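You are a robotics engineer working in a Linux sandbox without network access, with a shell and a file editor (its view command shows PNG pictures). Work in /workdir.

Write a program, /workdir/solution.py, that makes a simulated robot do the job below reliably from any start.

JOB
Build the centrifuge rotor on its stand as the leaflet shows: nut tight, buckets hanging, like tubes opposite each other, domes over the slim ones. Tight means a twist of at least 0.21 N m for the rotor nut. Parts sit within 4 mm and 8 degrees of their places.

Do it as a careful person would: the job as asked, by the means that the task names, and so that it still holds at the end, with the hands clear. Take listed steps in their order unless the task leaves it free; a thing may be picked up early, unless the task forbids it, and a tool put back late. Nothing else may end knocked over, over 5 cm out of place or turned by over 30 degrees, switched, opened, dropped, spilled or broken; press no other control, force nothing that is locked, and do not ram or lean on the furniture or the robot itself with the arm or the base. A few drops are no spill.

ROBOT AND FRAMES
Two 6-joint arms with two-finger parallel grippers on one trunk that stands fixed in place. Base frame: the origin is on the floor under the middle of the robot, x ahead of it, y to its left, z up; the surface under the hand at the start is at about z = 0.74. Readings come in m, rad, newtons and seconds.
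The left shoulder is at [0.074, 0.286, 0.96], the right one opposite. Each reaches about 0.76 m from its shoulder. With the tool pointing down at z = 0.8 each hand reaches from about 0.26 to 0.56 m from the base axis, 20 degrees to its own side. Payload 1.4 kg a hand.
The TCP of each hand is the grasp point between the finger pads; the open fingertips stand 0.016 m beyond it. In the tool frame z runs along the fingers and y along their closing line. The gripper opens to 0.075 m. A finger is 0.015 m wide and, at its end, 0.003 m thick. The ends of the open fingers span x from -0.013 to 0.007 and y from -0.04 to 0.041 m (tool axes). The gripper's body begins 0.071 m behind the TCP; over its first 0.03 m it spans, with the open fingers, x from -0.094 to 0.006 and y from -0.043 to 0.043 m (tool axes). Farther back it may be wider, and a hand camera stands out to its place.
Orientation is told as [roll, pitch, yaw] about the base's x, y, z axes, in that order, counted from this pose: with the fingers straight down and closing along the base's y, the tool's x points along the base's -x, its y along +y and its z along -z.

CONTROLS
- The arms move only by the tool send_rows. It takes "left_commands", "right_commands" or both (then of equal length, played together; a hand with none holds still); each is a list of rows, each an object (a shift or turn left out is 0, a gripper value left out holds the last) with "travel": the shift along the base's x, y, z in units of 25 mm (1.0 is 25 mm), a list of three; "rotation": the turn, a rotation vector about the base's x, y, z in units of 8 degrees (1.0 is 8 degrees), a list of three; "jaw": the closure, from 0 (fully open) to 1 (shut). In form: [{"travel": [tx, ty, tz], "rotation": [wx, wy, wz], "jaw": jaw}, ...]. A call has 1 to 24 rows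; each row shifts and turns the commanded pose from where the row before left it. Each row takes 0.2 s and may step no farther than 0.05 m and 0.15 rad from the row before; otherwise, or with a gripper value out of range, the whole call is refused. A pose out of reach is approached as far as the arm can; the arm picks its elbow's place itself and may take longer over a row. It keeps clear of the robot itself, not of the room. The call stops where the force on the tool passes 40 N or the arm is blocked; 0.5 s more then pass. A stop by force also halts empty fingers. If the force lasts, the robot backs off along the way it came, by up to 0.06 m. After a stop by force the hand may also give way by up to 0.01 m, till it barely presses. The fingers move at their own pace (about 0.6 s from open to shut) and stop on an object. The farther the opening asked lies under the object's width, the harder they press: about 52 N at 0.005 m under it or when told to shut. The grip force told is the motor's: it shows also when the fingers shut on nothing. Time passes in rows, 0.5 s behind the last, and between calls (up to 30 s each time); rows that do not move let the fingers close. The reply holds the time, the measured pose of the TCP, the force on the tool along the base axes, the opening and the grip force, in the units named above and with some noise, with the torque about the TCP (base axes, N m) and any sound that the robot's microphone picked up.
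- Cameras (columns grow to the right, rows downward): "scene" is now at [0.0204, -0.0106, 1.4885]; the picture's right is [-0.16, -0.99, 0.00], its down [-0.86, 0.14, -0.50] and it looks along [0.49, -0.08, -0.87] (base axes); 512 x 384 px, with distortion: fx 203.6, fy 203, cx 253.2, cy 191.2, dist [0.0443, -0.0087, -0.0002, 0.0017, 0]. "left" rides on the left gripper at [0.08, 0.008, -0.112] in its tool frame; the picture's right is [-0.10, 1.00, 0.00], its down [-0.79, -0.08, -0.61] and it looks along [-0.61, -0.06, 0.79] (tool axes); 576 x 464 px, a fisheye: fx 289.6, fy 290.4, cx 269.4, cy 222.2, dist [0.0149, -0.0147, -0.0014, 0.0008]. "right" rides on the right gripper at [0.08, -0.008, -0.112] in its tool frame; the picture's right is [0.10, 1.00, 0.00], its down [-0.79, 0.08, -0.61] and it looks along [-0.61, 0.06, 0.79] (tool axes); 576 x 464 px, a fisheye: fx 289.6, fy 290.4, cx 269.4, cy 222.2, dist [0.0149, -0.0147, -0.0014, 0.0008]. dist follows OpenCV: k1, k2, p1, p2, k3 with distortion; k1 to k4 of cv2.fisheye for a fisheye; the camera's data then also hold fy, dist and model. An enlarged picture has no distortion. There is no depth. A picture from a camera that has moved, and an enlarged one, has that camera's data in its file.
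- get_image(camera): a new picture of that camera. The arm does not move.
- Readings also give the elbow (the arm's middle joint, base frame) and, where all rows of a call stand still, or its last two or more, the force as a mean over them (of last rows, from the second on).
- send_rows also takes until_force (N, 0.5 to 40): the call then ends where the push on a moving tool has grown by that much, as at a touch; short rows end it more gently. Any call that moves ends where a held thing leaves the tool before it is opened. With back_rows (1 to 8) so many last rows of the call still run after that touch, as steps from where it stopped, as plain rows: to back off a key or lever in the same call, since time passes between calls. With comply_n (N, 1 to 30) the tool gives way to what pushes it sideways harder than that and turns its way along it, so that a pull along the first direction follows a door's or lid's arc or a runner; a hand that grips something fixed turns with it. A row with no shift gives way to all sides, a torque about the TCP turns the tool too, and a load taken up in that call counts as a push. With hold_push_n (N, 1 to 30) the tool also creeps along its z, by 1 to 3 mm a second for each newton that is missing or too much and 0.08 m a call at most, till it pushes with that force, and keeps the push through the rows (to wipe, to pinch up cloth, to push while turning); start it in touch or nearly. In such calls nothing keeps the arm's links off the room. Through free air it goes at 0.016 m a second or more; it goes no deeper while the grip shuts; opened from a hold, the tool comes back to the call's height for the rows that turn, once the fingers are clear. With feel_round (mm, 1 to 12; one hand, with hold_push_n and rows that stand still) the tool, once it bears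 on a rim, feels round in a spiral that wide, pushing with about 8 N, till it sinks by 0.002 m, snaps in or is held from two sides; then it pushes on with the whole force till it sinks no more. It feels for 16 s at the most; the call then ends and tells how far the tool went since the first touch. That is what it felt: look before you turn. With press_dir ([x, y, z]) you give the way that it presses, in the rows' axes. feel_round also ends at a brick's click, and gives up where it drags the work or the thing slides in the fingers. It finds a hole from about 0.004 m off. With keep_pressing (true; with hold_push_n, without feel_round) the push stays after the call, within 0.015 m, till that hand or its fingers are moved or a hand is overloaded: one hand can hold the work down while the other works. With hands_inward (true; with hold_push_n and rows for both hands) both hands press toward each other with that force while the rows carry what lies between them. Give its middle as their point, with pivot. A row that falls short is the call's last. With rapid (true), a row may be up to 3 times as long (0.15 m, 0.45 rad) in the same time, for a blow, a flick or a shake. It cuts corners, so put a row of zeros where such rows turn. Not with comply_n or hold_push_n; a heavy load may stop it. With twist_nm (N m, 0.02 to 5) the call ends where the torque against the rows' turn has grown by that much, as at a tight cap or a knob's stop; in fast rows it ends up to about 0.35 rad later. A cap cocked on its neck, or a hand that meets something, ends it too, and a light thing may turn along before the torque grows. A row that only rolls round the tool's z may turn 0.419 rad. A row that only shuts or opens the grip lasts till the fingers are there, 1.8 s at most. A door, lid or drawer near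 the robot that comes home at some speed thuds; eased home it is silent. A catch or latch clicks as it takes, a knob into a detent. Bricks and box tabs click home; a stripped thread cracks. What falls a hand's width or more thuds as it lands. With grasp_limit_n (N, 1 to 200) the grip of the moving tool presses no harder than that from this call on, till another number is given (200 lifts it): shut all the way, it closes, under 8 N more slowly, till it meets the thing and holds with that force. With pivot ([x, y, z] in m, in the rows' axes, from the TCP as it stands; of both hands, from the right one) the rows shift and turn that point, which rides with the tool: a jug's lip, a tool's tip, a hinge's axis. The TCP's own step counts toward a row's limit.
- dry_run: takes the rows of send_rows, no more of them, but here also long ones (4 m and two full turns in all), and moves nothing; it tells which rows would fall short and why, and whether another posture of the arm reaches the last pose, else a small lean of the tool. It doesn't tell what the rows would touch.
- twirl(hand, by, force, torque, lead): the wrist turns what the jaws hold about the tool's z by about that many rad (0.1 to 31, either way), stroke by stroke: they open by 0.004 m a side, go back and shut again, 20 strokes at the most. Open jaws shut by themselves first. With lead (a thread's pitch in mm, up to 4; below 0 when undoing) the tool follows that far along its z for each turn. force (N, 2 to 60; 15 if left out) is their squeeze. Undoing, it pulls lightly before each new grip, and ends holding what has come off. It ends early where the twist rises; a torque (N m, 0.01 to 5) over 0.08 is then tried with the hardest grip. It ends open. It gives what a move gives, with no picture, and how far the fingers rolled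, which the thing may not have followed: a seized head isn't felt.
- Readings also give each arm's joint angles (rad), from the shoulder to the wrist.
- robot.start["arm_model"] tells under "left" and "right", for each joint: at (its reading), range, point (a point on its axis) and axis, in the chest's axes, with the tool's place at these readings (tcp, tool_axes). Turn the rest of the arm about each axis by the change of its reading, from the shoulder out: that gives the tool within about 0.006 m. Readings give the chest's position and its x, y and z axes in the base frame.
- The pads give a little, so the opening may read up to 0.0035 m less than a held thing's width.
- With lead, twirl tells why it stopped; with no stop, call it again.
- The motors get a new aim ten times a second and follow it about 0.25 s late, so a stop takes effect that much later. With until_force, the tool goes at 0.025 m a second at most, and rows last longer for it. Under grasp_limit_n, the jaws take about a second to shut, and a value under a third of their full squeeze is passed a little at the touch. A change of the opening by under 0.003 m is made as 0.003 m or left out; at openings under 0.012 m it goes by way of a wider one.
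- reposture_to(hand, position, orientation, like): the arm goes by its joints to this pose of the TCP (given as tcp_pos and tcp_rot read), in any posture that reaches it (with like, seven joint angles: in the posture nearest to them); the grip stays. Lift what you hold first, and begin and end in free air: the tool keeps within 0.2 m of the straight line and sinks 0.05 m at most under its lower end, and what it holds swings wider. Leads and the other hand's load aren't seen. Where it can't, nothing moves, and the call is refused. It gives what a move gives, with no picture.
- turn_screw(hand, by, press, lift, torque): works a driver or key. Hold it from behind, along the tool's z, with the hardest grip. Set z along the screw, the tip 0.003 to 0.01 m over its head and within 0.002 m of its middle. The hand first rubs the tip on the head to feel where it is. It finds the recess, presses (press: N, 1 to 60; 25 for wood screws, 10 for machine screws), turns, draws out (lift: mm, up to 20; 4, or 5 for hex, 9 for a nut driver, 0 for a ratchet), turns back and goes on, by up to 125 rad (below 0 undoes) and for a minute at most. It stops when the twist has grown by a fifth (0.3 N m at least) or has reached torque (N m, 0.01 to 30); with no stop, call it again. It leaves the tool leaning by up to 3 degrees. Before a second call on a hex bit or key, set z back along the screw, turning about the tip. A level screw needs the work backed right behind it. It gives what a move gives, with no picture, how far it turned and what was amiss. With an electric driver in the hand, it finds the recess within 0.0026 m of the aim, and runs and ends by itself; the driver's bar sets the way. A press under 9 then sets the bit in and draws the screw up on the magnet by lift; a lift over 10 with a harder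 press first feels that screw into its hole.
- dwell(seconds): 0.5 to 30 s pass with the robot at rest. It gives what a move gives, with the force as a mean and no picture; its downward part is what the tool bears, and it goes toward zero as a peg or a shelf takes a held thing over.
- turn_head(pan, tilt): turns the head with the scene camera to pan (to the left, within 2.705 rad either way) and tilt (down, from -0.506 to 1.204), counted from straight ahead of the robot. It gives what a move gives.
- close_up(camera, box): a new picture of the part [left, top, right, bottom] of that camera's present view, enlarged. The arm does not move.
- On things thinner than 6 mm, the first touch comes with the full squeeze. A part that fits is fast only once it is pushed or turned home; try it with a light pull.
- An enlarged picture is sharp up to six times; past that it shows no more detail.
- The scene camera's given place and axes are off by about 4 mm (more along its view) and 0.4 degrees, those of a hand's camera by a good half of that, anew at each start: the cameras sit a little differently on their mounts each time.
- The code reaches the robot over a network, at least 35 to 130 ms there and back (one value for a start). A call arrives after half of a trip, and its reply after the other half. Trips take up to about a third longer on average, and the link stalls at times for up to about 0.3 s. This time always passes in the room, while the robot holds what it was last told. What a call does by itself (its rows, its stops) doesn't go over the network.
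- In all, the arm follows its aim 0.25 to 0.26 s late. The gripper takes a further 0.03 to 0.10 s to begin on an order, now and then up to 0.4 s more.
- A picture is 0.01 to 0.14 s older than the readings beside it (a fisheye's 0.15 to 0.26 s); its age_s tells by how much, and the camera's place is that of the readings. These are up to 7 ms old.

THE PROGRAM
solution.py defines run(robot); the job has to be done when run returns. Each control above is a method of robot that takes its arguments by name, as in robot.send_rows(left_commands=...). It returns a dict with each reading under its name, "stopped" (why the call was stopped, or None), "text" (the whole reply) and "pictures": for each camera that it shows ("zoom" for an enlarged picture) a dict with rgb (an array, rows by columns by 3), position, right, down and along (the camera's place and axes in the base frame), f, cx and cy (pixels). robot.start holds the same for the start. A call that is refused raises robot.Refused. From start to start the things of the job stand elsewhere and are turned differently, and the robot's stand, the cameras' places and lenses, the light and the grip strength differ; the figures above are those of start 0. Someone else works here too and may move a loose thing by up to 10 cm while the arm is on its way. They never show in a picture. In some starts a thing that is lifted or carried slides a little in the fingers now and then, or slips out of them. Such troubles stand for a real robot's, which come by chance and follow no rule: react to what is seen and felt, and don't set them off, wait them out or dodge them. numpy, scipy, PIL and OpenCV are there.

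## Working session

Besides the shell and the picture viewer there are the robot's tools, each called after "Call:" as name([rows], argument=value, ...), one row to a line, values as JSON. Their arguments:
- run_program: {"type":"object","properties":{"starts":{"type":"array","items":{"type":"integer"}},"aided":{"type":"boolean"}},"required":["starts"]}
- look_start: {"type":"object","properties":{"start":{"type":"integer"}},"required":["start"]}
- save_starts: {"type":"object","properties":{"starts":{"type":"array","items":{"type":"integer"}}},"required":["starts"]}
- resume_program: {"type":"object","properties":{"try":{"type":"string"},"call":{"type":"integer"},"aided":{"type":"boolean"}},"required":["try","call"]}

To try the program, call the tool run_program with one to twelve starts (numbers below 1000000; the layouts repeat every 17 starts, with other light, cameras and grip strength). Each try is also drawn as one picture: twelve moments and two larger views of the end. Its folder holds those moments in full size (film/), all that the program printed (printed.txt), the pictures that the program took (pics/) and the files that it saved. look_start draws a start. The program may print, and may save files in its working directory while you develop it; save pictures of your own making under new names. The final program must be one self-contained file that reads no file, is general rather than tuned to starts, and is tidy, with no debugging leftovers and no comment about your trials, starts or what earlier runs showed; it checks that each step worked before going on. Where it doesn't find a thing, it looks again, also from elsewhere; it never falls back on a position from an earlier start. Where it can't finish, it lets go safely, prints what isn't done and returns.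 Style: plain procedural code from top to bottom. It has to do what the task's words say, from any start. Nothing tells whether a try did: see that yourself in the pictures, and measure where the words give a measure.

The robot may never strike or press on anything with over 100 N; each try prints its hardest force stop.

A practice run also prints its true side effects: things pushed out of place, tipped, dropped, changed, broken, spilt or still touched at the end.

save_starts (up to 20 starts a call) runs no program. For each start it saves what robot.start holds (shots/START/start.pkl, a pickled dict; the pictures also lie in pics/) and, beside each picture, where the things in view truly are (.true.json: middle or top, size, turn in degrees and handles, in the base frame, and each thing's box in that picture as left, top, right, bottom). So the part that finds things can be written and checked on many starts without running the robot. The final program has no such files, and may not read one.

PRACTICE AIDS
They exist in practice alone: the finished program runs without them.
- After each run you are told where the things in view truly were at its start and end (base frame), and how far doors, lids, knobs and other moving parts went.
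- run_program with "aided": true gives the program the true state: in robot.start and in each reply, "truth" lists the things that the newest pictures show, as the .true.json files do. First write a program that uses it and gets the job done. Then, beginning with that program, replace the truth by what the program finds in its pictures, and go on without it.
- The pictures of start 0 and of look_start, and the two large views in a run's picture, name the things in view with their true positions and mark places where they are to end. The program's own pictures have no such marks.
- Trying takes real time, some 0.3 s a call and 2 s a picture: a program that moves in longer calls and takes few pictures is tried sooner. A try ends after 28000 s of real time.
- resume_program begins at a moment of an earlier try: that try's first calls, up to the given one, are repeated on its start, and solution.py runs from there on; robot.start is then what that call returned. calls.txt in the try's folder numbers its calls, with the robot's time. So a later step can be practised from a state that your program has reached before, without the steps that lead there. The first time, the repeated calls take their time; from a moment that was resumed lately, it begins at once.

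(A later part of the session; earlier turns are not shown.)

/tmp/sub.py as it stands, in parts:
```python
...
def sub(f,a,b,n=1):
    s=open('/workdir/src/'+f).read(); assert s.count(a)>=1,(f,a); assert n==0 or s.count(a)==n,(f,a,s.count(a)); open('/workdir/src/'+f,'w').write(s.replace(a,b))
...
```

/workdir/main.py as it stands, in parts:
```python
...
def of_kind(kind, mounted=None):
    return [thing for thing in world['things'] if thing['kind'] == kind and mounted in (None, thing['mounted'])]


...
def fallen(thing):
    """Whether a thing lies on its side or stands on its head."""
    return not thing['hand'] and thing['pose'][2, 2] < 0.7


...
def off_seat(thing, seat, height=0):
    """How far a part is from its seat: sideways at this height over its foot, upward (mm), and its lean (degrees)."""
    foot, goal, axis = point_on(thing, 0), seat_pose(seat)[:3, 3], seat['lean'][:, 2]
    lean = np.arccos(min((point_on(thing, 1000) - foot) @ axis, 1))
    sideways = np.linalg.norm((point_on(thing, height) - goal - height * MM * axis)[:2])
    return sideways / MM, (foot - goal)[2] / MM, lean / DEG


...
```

```bash
cd /workdir && sed -n 1330,1840p main.py
```

```text
            if seen(thing):
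                find_turn(enlarged, thing)
                fit(enlarged, [thing])


def ready(kind):
    return [thing for thing in of_kind(kind) if thing['keyed'] or not thing['period'] or fallen(thing)]


def go_to_lookout(side, x, y, z, tilt, heading):
    take_turn(side)
    travel(side, frame([x, y * SIGN[side], z], tool_axes(tilt, heading * SIGN[side])))


def search(kinds, sides):
    """Looks from one place after another till all things of these kinds are known."""
    for lookout in LOOKOUTS:
        for side in sides:
            if all(len(ready(kind)) == COUNTS[kind] for kind in kinds):
                return
            go_to_lookout(side, *lookout)
            review(side)


def find_stand(sides):
    search(['stand'], sides)
    if not ready('stand'):
        raise Unfinished('the stand was not found')
    return ready('stand')[0]


# ---------------------------------------------------------------- taking a part

def close_in(side, thing, grip, heights):
    """Brings the open fingers down round a thing, looking at it from each height (mm). False if it is not there."""
    def goal(height):
        return raised(resting_pose(thing) @ grip, height * MM) @ np.linalg.inv(world['fingers'][side]['pose'])

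    for height in heights:
        if not settle(side, goal(height), 5 * MM, tries=1):
            return False
        look_at(side, thing, (4, 0.5, 0.5, 2))
        if missed(thing):
            return False
    return settle(side, goal(0), 1.2 * MM, tries=6)


def grasp(side, thing):
    """Shuts the fingers on a thing and tracks it in the hand from here on."""
    shut(side, GRIPS[thing['kind']][2])
    if not holds(side, thing['kind']):
        open_to(side, gap_for(thing['kind']))
        return False
    set_pose(thing, np.linalg.inv(tool_now(side)) @ thing['pose'], (1.5, 1.5, 1.5, 2 * thing['keyed']), side)
    thing['mounted'] = False
    return True


def back_off(side, height=0.04):
    follow(side, [raised(tool_now(side), height)], 0.02)


def take(plan):
    side, thing, grip, gap = plan['side'], plan['thing'], plan['grip'], gap_for(plan['thing']['kind'])
    tips = placed(resting_pose(thing) @ grip, 16 * MM * UP[None])[0]
    depth = (axis_of(thing, thing['pose'])[:, 2].max() + thing['radius'] * lying(thing) - tips[2]) / MM + 2
    least = min(clearance(resting_pose(thing) @ grip, gap, [thing]) - 5 * MM, 3 * MM)
    take_turn(side)
    arrived = travel(side, raised(resting_pose(thing) @ grip, (depth + 45) * MM), gap)
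    review(side)
    if not arrived:
        world['failed grips'].append(resting_pose(thing) @ grip)
    if not (arrived and known(thing) and known(plan['seat']['support'])):
        return False
    if clearance(resting_pose(thing) @ grip, gap, [thing]) <= least:
        return False
    if close_in(side, thing, grip, (depth + 12, 2)):
        plan['home'] = table_seat(thing['kind'], resting_pose(thing))
        if grasp(side, thing):
            world['carrying'] = plan
            return True
    world['failed grips'].append(resting_pose(thing) @ grip)
    back_off(side, (depth + 40) * MM)
    forget(thing)
    return False


# ---------------------------------------------------------------- setting a part in

def carry_pose(plan, height):
    """The tool's pose that has the held part as it is to sit, but this high (mm) over its seat."""
    seat, goal, back = plan['seat'], seat_pose(plan['seat']), np.linalg.inv(plan['thing']['pose'])
    yaw = plan['put'] - heading_of(back)
    if seat['period']:
        yaw -= wrapped(yaw - yaw_of(goal), seat['period'])
    return frame(goal[:3, 3] + height * MM * UP, seat['lean'] @ turned(yaw)) @ back


def off_seat(thing, seat, height=0):
    """How far a part is from its seat: sideways at this height over its foot, upward (mm), and its lean (degrees)."""
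    foot, goal, axis = point_on(thing, 0), seat_pose(seat)[:3, 3], seat['lean'][:, 2]
    lean = np.arccos(min((point_on(thing, 1000) - foot) @ axis, 1))
    sideways = np.linalg.norm((point_on(thing, height) - goal - height * MM * axis)[:2])
    return sideways / MM, (foot - goal)[2] / MM, lean / DEG


def look_at_joint(plan):
    """Looks at the held part and its support together. False if one of them is not where it should be."""
    side, thing, seat = plan['side'], plan['thing'], plan['seat']
    doubt(thing, (0.7, 0.7, 1, thing['keyed']))
    top, low = point_on(thing, 1000 * thing['height']), seat_pose(seat)[:3, 3] + (seat['entry'] - 30) * MM * UP
    picture = look(side, (top + low) / 2, max(np.linalg.norm(top - low) / 2 + 0.025, 0.075, 1.15 * thing['radius']))
    look_again(picture, thing, (5, 6, 6, 4 * thing['keyed']))
    look_again(picture, seat['support'], (4, 1, 1, 2))
    if thing['pins'] and seen(thing):
        find_turn(picture, thing, slack=0)
        fit(picture, [thing])
    return seen(thing) and not missed(seat['support'])


def line_up(plan):
    """Brings the held part to just over the mouth of its seat."""
    side, thing, seat = plan['side'], plan['thing'], plan['seat']

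    def there(height, tolerance):
        sideways, up, lean = off_seat(thing, seat)
        return sideways < tolerance and lean < 1.5 * tolerance and -3 < up - height < 5

    first = max(off_seat(thing, seat)[1] - seat['entry'] - 10, 16)
    for step, (height, tolerance) in enumerate(((first, 3), (8, 0.9), (5, 1), (5, 1.4), (5, 1.8), (5, 2.2))):
        goal = carry_pose(plan, seat['entry'] + height)
        for _ in range(4):
            if there(seat['entry'] + height, tolerance) or follow(side, [goal], 0.02):
                break
            if miss(side, goal) > 22 * MM:
                return False
        if slipped(side):
            return False
        if look_at_joint(plan) and step and there(seat['entry'] + height, tolerance + 0.3):
            return True
    return False


def wiggle(side, twist):
    """Circles and twists a little, so that a part that bears on a rim slides off it into the hole."""
    angles = np.arange(17) * np.pi / 4
    radii = 5 * MM * np.sin(angles / 4).clip(0) ** 0.7
    path = np.c_[radii * np.cos(angles), radii * np.sin(angles), np.zeros((17, 3)), twist * np.sin(angles / 2)]
    return command(side, list(np.diff(path, axis=0)) + [np.zeros(6)] * 3)


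def lower(plan):
    """Lowers the held part into its seat; past the mouth the seat guides it. False if something holds it up."""
    side, thing, seat = plan['side'], plan['thing'], plan['seat']
    behind, wiggled_at = 0, np.inf
    while (height := off_seat(thing, seat)[1]) > seat['release'] + 1.5:
        step = min(height - seat['release'], 8 if height > seat['entry'] - 10 or height < 14 else min(height - 12, 24))
        guided = height < seat['entry'] and off_seat(thing, seat)[0] < 2
        if follow(side, [raised(tool_now(side), -step * MM) if guided else carry_pose(plan, height - step)], 0.008):
            return False
        behind = max(behind + 0.75 * step - height + off_seat(thing, seat)[1], 0)
        if behind > 7:
            if off_seat(thing, seat)[1] < seat['release'] + seat['play']:
                return not follow(side, [raised(tool_now(side), 4 * MM)])
            if wiggled_at - height < 4 or wiggle(side, 7 * DEG * thing['keyed']):
                return False
            behind, wiggled_at = 2, height
    return True


def sits(side, thing, seat):
    """Looks whether a part is in its seat."""
    picture = look_at(side, thing, (5, 8, 8, 4))
    sideways, up, lean = off_seat(thing, seat, 700 * thing['height'])
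    return seen(thing) and shows_colour(picture, thing) and sideways < 4 and abs(up) < 3.5 and lean < 6


def let_go(side, thing, seat):
    """Opens the fingers, draws back and sees whether the part then sits in its seat."""
    yaw = yaw_of(seat['lean'].T @ (tool_now(side) @ thing['pose'])[:3, :3])
    open_to(side, gap_for(thing['kind']))
    set_pose(thing, frame(seat_pose(seat)[:3, 3], seat['lean'] @ turned(yaw)), (1.5, 2, 1.5, 2))
    for height in (0.04, 0.03):
        back_off(side, height)
        if sits(side, thing, seat):
            return True
    return False


def check_seat(side, seat):
    """Looks whether a part that was lost has dropped into this seat."""
    thing = add_thing(seat['kind'], seat_pose(seat), (1.5, 2, 1.5, 2))
    thing['keyed'] = seat['period'] > 0
    thing['mounted'] = sits(side, thing, seat) and thing['match'] > MATCH + 0.15
    if not thing['mounted']:
        forget(thing)


def put_back(plan):
    """Sets the held part down where it was taken from."""
    plan = dict(plan, seat=plan['home'], put=heading_of(plan['grip']))
    travel(plan['side'], carry_pose(plan, plan['seat']['entry'] + 25))
    line_up(plan)
    lower(plan)
    if not let_go(plan['side'], plan['thing'], plan['seat']):
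        forget(plan['thing'])


def set_in(plan):
    """Carries the held part to its seat. False if it was lost on the way, did not go in or does not sit there."""
    side, thing, seat = plan['side'], plan['thing'], plan['seat']
    for _ in range(4):
        arrived = travel(side, carry_pose(plan, seat['entry'] + 25))
        if arrived and not slipped(side) and line_up(plan) and lower(plan):
            look_at_joint(plan)
            if not slipped(side) and off_seat(thing, seat)[1] < seat['release'] + seat['play'] + 1:
                return let_go(side, thing, seat)
        if slipped(side):
            print(f"A {thing['kind']} has slipped out of the fingers.")
            open_to(side, gap_for(thing['kind']))
            forget(thing)
            world['mishap'] = True
            return False
        if missed(seat['support']) and loose(seat['support']):
            forget(seat['support'])
            review(side)
            seat['support'] = find_stand([side])
    world['failed grips'].append(carry_pose(plan, 0))
    put_back(plan)
    return False


def find_top(thing):
    """Looks at one end of a lying part to tell its top from its foot. Returns the part as found, if it is there."""
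    side, pose, middle = sides_near(thing)[0], resting_pose(thing), point_on(thing, 500 * thing['height'])
    slant = wrapped(np.arctan2(*pose[1::-1, 2]) - outward(side, middle), np.pi)
    near_end = middle - turned(outward(side, middle) + slant)[:, 0] * thing['height'] / 2
    views = [frame(near_end + 0.08 * UP, tool_axes(tilt, outward(side, middle) + share * slant))
             for tilt in (0.4, 0.7, 1) for share in (0.7, 0.3)]
    take_turn(side)
    travel(side, max(views, key=lambda view: min(posture(side, raised(view, 0.05))[2], 0.2)))
    picture = look(side, middle, 0.085)
    if thing['match'] is None:
        return thing
    forget(thing)
    reverse = resting_pose(thing) @ frame(thing['height'] * UP, np.diag([1, -1, -1]))
    return identify(picture, thing['kind'], [resting_pose(thing), reverse], (4, 0.5, 1.5, 4))


def draw_clear(side):
    """Shifts the part that the hand has just taken till nothing hangs over it."""
    load = held_by(side)
    shifts = np.multiply.outer(np.arange(0, 0.06, 0.008), turned(np.arange(12) * np.pi / 6)[:, :, 0]).reshape(-1, 3)
    poses = raised(frame(shifts) @ tool_now(side), 6 * MM)
    beside = gaps(axis_of(load, poses @ load['pose']), columns()[:-1])[0].min((1, 2)) - load['radius']
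    room = np.minimum(np.minimum(beside, clearance(poses, opening(side))), 4 * MM)
    follow(side, [poses[np.argmax(room - 0.05 * np.linalg.norm(shifts, axis=1))]], 0.01)


def recover(thing):
    """Stands a fallen part up, or else turns it or moves a neighbour aside so that this can be done next."""
    thing = find_top(thing) if lying(thing) else thing
    if not thing:
        return
    plan = plan_move(plan_recovery, thing)
    neighbours = [other for other in movable() if np.linalg.norm(point_on(other, 50) - point_on(thing, 50)) < 0.16]
    for other in neighbours if plan['score'] < 0.3 else []:
        if plan_recovery(plan['side'], thing, other)['score'] > plan['score'] + 0.15:
            return set_aside(other)
    if plan['score'] < -0.4:
        raise Unfinished(f"a {thing['kind']} has fallen where no hand can take it")
    if take(plan):
        draw_clear(plan['side'])
        set_in(plan)


def occupants(seat):
    """The parts of the right kind that stand in a seat or on its rim."""
    return [thing for thing in of_kind(seat['kind'])
            if not thing['hand'] and not fallen(thing) and off_seat(thing, seat)[0] < 25 and off_seat(thing, seat)[1] > -15]


def filled(seat):
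    return any(thing['mounted'] for thing in occupants(seat))


def fill(seats, sides):
    """Puts a part of the right kind into each of the seats. After a mishap, parts are also looked for lying down."""
    world['seats'] = seats
    for _ in range(len(seats) + 10):
        search({seat['kind'] for seat in seats if not filled(seat)}, sides)
        empty = [seat for seat in seats if not filled(seat)]
        if not empty:
            return
        if not known(empty[0]['support']):
            empty[0]['support'] = find_stand(sides)
        moves = [(thing, seat) for seat in empty for thing in occupants(seat) or ready(seat['kind']) if loose(thing)]
        if not moves and world['mishap']:
            raise Unfinished(f"a {empty[0]['kind']} was not found")
        toppled = next((thing for thing, _ in moves if fallen(thing)), None)
        plans = [plan_move(plan_grip, thing, seat) for thing, seat in moves if not fallen(thing)]
        if toppled and (not plans or plan_move(plan_recovery, toppled)['score'] > 0.3):
            recover(toppled)
        elif plans and take(plan := max(plans, key=urgency)) and set_in(plan):
            plan['thing']['mounted'] = True
        else:
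            world['mishap'] = True
    for seat in seats:
        if not filled(seat):
            raise Unfinished(f"a {seat['kind']} could not be put into its place")


# ---------------------------------------------------------------- making room

def movable():
    return [thing for thing in world['things']
            if loose(thing) and not fallen(thing) and thing['kind'].endswith(('adapter', 'dome', 'bucket'))]


def set_aside(thing):
    spots = free_spots(thing)[0]
    spot = spots[np.argmax(np.linalg.norm(spots - point_on(thing, 0), axis=1) > 0.05)]
    plan = plan_move(plan_grip, thing, table_seat(thing['kind'], frame(spot)))
    if take(plan):
        set_in(plan)


def make_room():
    """Moves the loose parts aside that stand where the rotor will reach."""
    for _ in range(4):
        find_stand(['left', 'right'])
        close = [thing for thing in movable() if room_beside_rotor(point_on(thing, 0)) < thing['radius'] + 6 * MM]
        if not close:
            return
        set_aside(close[0])


# ---------------------------------------------------------------- the nut

def plan_strokes(nut):
    """The arm and tilt that allow the longest strokes about the nut, and the headings of a clockwise stroke."""
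    options = []
    for side in SIGN:
        room = grip_room(side, 'nut', point_on(nut, 0), 0.01, [nut] + of_kind('yoke') + of_kind('stand'))
        for tilt, row in zip(TILTS, room):
            for span in np.split(np.arange(len(row)), np.flatnonzero(np.diff(row > 0.4)) + 1):
                if row[span[0]] > 0.4:
                    headings = HEADINGS[span[max(len(span) - 27, 0) // 2:][:27]]
                    options.append((np.ptp(headings) - 2 * abs(tilt - 0.45), side, tilt, headings))
    if not options:
        raise Unfinished('no hand can turn the nut')
    _, side, tilt, headings = max(options, key=lambda option: option[0])
    return side, tilt, np.linspace(headings[-1], headings[0], int(np.ptp(headings) / 0.13) + 2)


def grip_nut(side, nut, tilt, headings, force):
    """Swings the open fingers back round the nut to the start of a stroke and shuts them."""
    foot = point_on(of_kind('yoke')[0], 30)
    foot[2] = max(point_on(nut, 1)[2], foot[2] + 3 * MM)
    poses = grip_pose('nut', foot, tilt, headings) @ np.linalg.inv(world['fingers'][side]['pose'])
    follow(side, poses[np.argmin([miss(side, pose) for pose in poses])::-1])
    if not settle(side, poses[0], 1.8 * MM, tries=3):
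        return False
    shut(side, force)
    return holds(side, 'nut')


def about_stud(side, angles):
    """The tool's present pose turned clockwise about the stud by each angle, and a little lower."""
    axis = point_on(of_kind('yoke')[0], 30)
    return frame(axis - np.outer(angles, UP) * 0.4 * MM, turned(-angles)) @ frame(-axis) @ tool_now(side)


def tighten(side, sweep):
    """Turns on in small steps till the torque has risen enough. Returns the torque."""
    torques = [0]
    for pose in about_stud(side, np.arange(3 * DEG, sweep, 3 * DEG)):
        if follow(side, [pose], rest=4):
            break
        torques.append(world['reply'][side + '_torque'][2])
        if min(torques[-2:]) > TIGHT or torques[-1] > TIGHT + 0.12:
            break
    return torques[-1]


def screw_down(nut):
    """Runs the nut down stroke by stroke, and tightens it once it lies on the hub."""
    yoke, = of_kind('yoke')
    side, tilt, headings = plan_strokes(nut)
    middle = headings[len(headings) // 2]
    take_turn(side)
    travel(side, raised(grip_pose('nut', point_on(nut, 0), tilt, middle), 0.05), gap_for('nut'))
    if not close_in(side, nut, grip_pose('nut', np.zeros(3), tilt, middle), (25, 6)):
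        raise Unfinished('the nut is not on its stud')
    stopped, torque = False, 0
    for _ in range(int(60 / np.ptp(headings))):
        last = stopped and (point_on(nut, 0) - point_on(yoke, 30))[2] < 1.5 * MM
        if grip_nut(side, nut, tilt, headings, 200 if last else 20):
            if last:
                torque = tighten(side, np.ptp(headings))
            else:
                stroke = about_stud(side, headings[0] - headings[1:])
                stopped = follow(side, stroke, rest=0, twist_nm=0.25 if stopped else 0.14)
        open_to(side, 0.042)
        doubt(nut, (0.3, 0.5, 0.5, 0))
        doubt(yoke, (0.2, 0.1, 0.1, 0.3))
        look(side, point_on(nut, 5), 0.06)
        if torque > TIGHT:
            back_off(side)
            print(f'The nut is tightened with {torque:.2f} N m.')
            return
    raise Unfinished('the nut does not get tight')


# ---------------------------------------------------------------- the job

def begin(robot):
    start = robot.start
    world.update(robot=robot, things=[], homes={}, seats=[], mishap=False, carrying=None, reading={},
                 white={}, bias={side: np.zeros(3) for side in SIGN},
                 errors=np.zeros(2 * ARM_SIZE), cov=block_diag(*map(arm_covariance, SIGN)))
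    note(start)
    pictures = start['pictures']
    world['lens'] = {side: dict(pictures[side], rgb=None, size=np.array(pictures[side]['rgb'].shape[1::-1]))
                     for side in SIGN}
    world['failed grips'] = []
    world['looked from'] = {side: world['reading'][side] for side in SIGN}
    world['mount'] = {side: np.linalg.inv(world['reading'][side]) @ camera_pose(pictures[side]) for side in SIGN}
    world['fingers'] = {side: add_thing('fingers', np.eye(4), (2, 2, 0.2, 0.2), side) for side in SIGN}


def survey():
    search([kind for kind in COUNTS if kind not in ('stand', 'yoke', 'bucket')], ['right'])
    search(['stand', 'yoke', 'bucket'], ['left'])


def mount_yoke():
    make_room()
    fill([make_seat('yoke', find_stand(['left', 'right']), 85, [0, 0, 0], entry=44)], ['left', 'right'])
    of_kind('stand')[0]['mounted'] = True


def fasten_nut():
    fill([make_seat('nut', of_kind('yoke')[0], 37, [0, 0, 0], entry=7, release=0, play=2.5)], ['right', 'left'])
    screw_down(of_kind('nut')[0])


def hang_buckets():
    make_room()
    fill([make_seat('bucket', of_kind('yoke')[0], 12, [75, 0, -67.3], entry=73, play=6, turn=k * np.pi / 2)
          for k in range(4)], ['left', 'right'])


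def insert_adapters():
    """Like adapters go into opposite buckets; the pair that is harder to reach gets no domes later."""
    middle = of_kind('yoke')[0]['pose'][:2, 3]
    buckets = sorted(of_kind('bucket'), key=lambda bucket: np.arctan2(*(bucket['pose'][:2, 3] - middle)))
    farthest = np.argmax([distance_from('right', bucket['pose']) for bucket in buckets])
    kinds = ['blue adapter', 'yellow adapter']
    fill([make_seat(kinds[(k - farthest) % 2], bucket, 88, [0, 0, -82.7], entry=83, release=4)
          for k, bucket in enumerate(buckets)], ['right', 'left'])


def insert_tubes():
    holders = {'wide tube': 'blue adapter', 'slim tube': 'yellow adapter'}
    fill([make_seat(kind, adapter, 95, [0, 0, -88.9], entry=89)
          for kind in holders for adapter in of_kind(holders[kind])], ['right', 'left'])


def put_on_domes():
    buckets = [min(of_kind('bucket'), key=lambda bucket: np.linalg.norm(bucket['pose'][:3, 3] - tube['pose'][:3, 3]))
               for tube in of_kind('slim tube')]
    fill([make_seat('dome', bucket, 88, [0, 0, -10], entry=10) for bucket in buckets], ['right', 'left'])


def check_rotor():
    """Looks once more at the uppermost parts, which rest on all the others."""
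    go_to_lookout('right', *LOOKOUTS[1])
    for thing in of_kind('nut') + of_kind('wide tube') + of_kind('dome'):
        look_at('right', thing, (3, 1.5, 1.5, 0))
        if missed(thing):
            raise Unfinished(f"a {thing['kind']} is not seen in its place any more")


STEPS = [(survey, 'finding the parts'), (mount_yoke, 'the yoke'), (fasten_nut, 'the nut'),
         (hang_buckets, 'the buckets'), (insert_adapters, 'the adapters'), (insert_tubes, 'the tubes'),
         (put_on_domes, 'the domes'), (check_rotor, 'the last check')]


def clear_hands():
    """Puts back what a hand still holds, and moves both hands away from the work."""
    for side in SIGN:
        if held_by(side):
            put_back(world['carrying'])
        elif opening(side) < 0.07:
            open_to(side, opening(side) + 0.012)
    for side in SIGN:
        park(side)


def run(robot):
    begin(robot)
    for number, (step, _) in enumerate(STEPS):
        try:
            step()
        except Exception as trouble:
            print(f'Stopped: {trouble}. Not done:', ', '.join(name for _, name in STEPS[number:]) + '.')
            break
    else:
        print('The rotor is built.')
    clear_hands()
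```

```bash
cd /workdir && cat > /tmp/e40.py <<'EOF'
exec(open('/tmp/sub.py').read().split('# ---- base')[0])
sub('f_steps.py', """    return [thing for thing in of_kind(seat['kind'])
            if not thing['hand'] and not fallen(thing) and off_seat(thing, seat)[0] < 25 and off_seat(thing, seat)[1] > -15]
""", """    standing = [thing for thing in of_kind(seat['kind']) if not thing['hand'] and not fallen(thing)]
    return [thing for thing in standing if off_seat(thing, seat)[0] < 25 and off_seat(thing, seat)[1] > -15]
""")
EOF
head -12 /tmp/sub.py; python /tmp/e40.py && python tools/build.py && awk 'length>120' main.py | wc -l; grep -n -A4 "^def occupants" main.py; cp tools/wrap_all.py solution.py; python -c "import main"
```

```text
import re
def sub(f,a,b,n=1):
    s=open('/workdir/src/'+f).read(); assert s.count(a)>=1,(f,a); assert n==0 or s.count(a)==n,(f,a,s.count(a)); open('/workdir/src/'+f,'w').write(s.replace(a,b))
# ---- base
0
1606:def occupants(seat):
1607-    """The parts of the right kind that stand in a seat or on its rim."""
1608-    standing = [thing for thing in of_kind(seat['kind']) if not thing['hand'] and not fallen(thing)]
1609-    return [thing for thing in standing if off_seat(thing, seat)[0] < 25 and off_seat(thing, seat)[1] > -15]
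1610-
```

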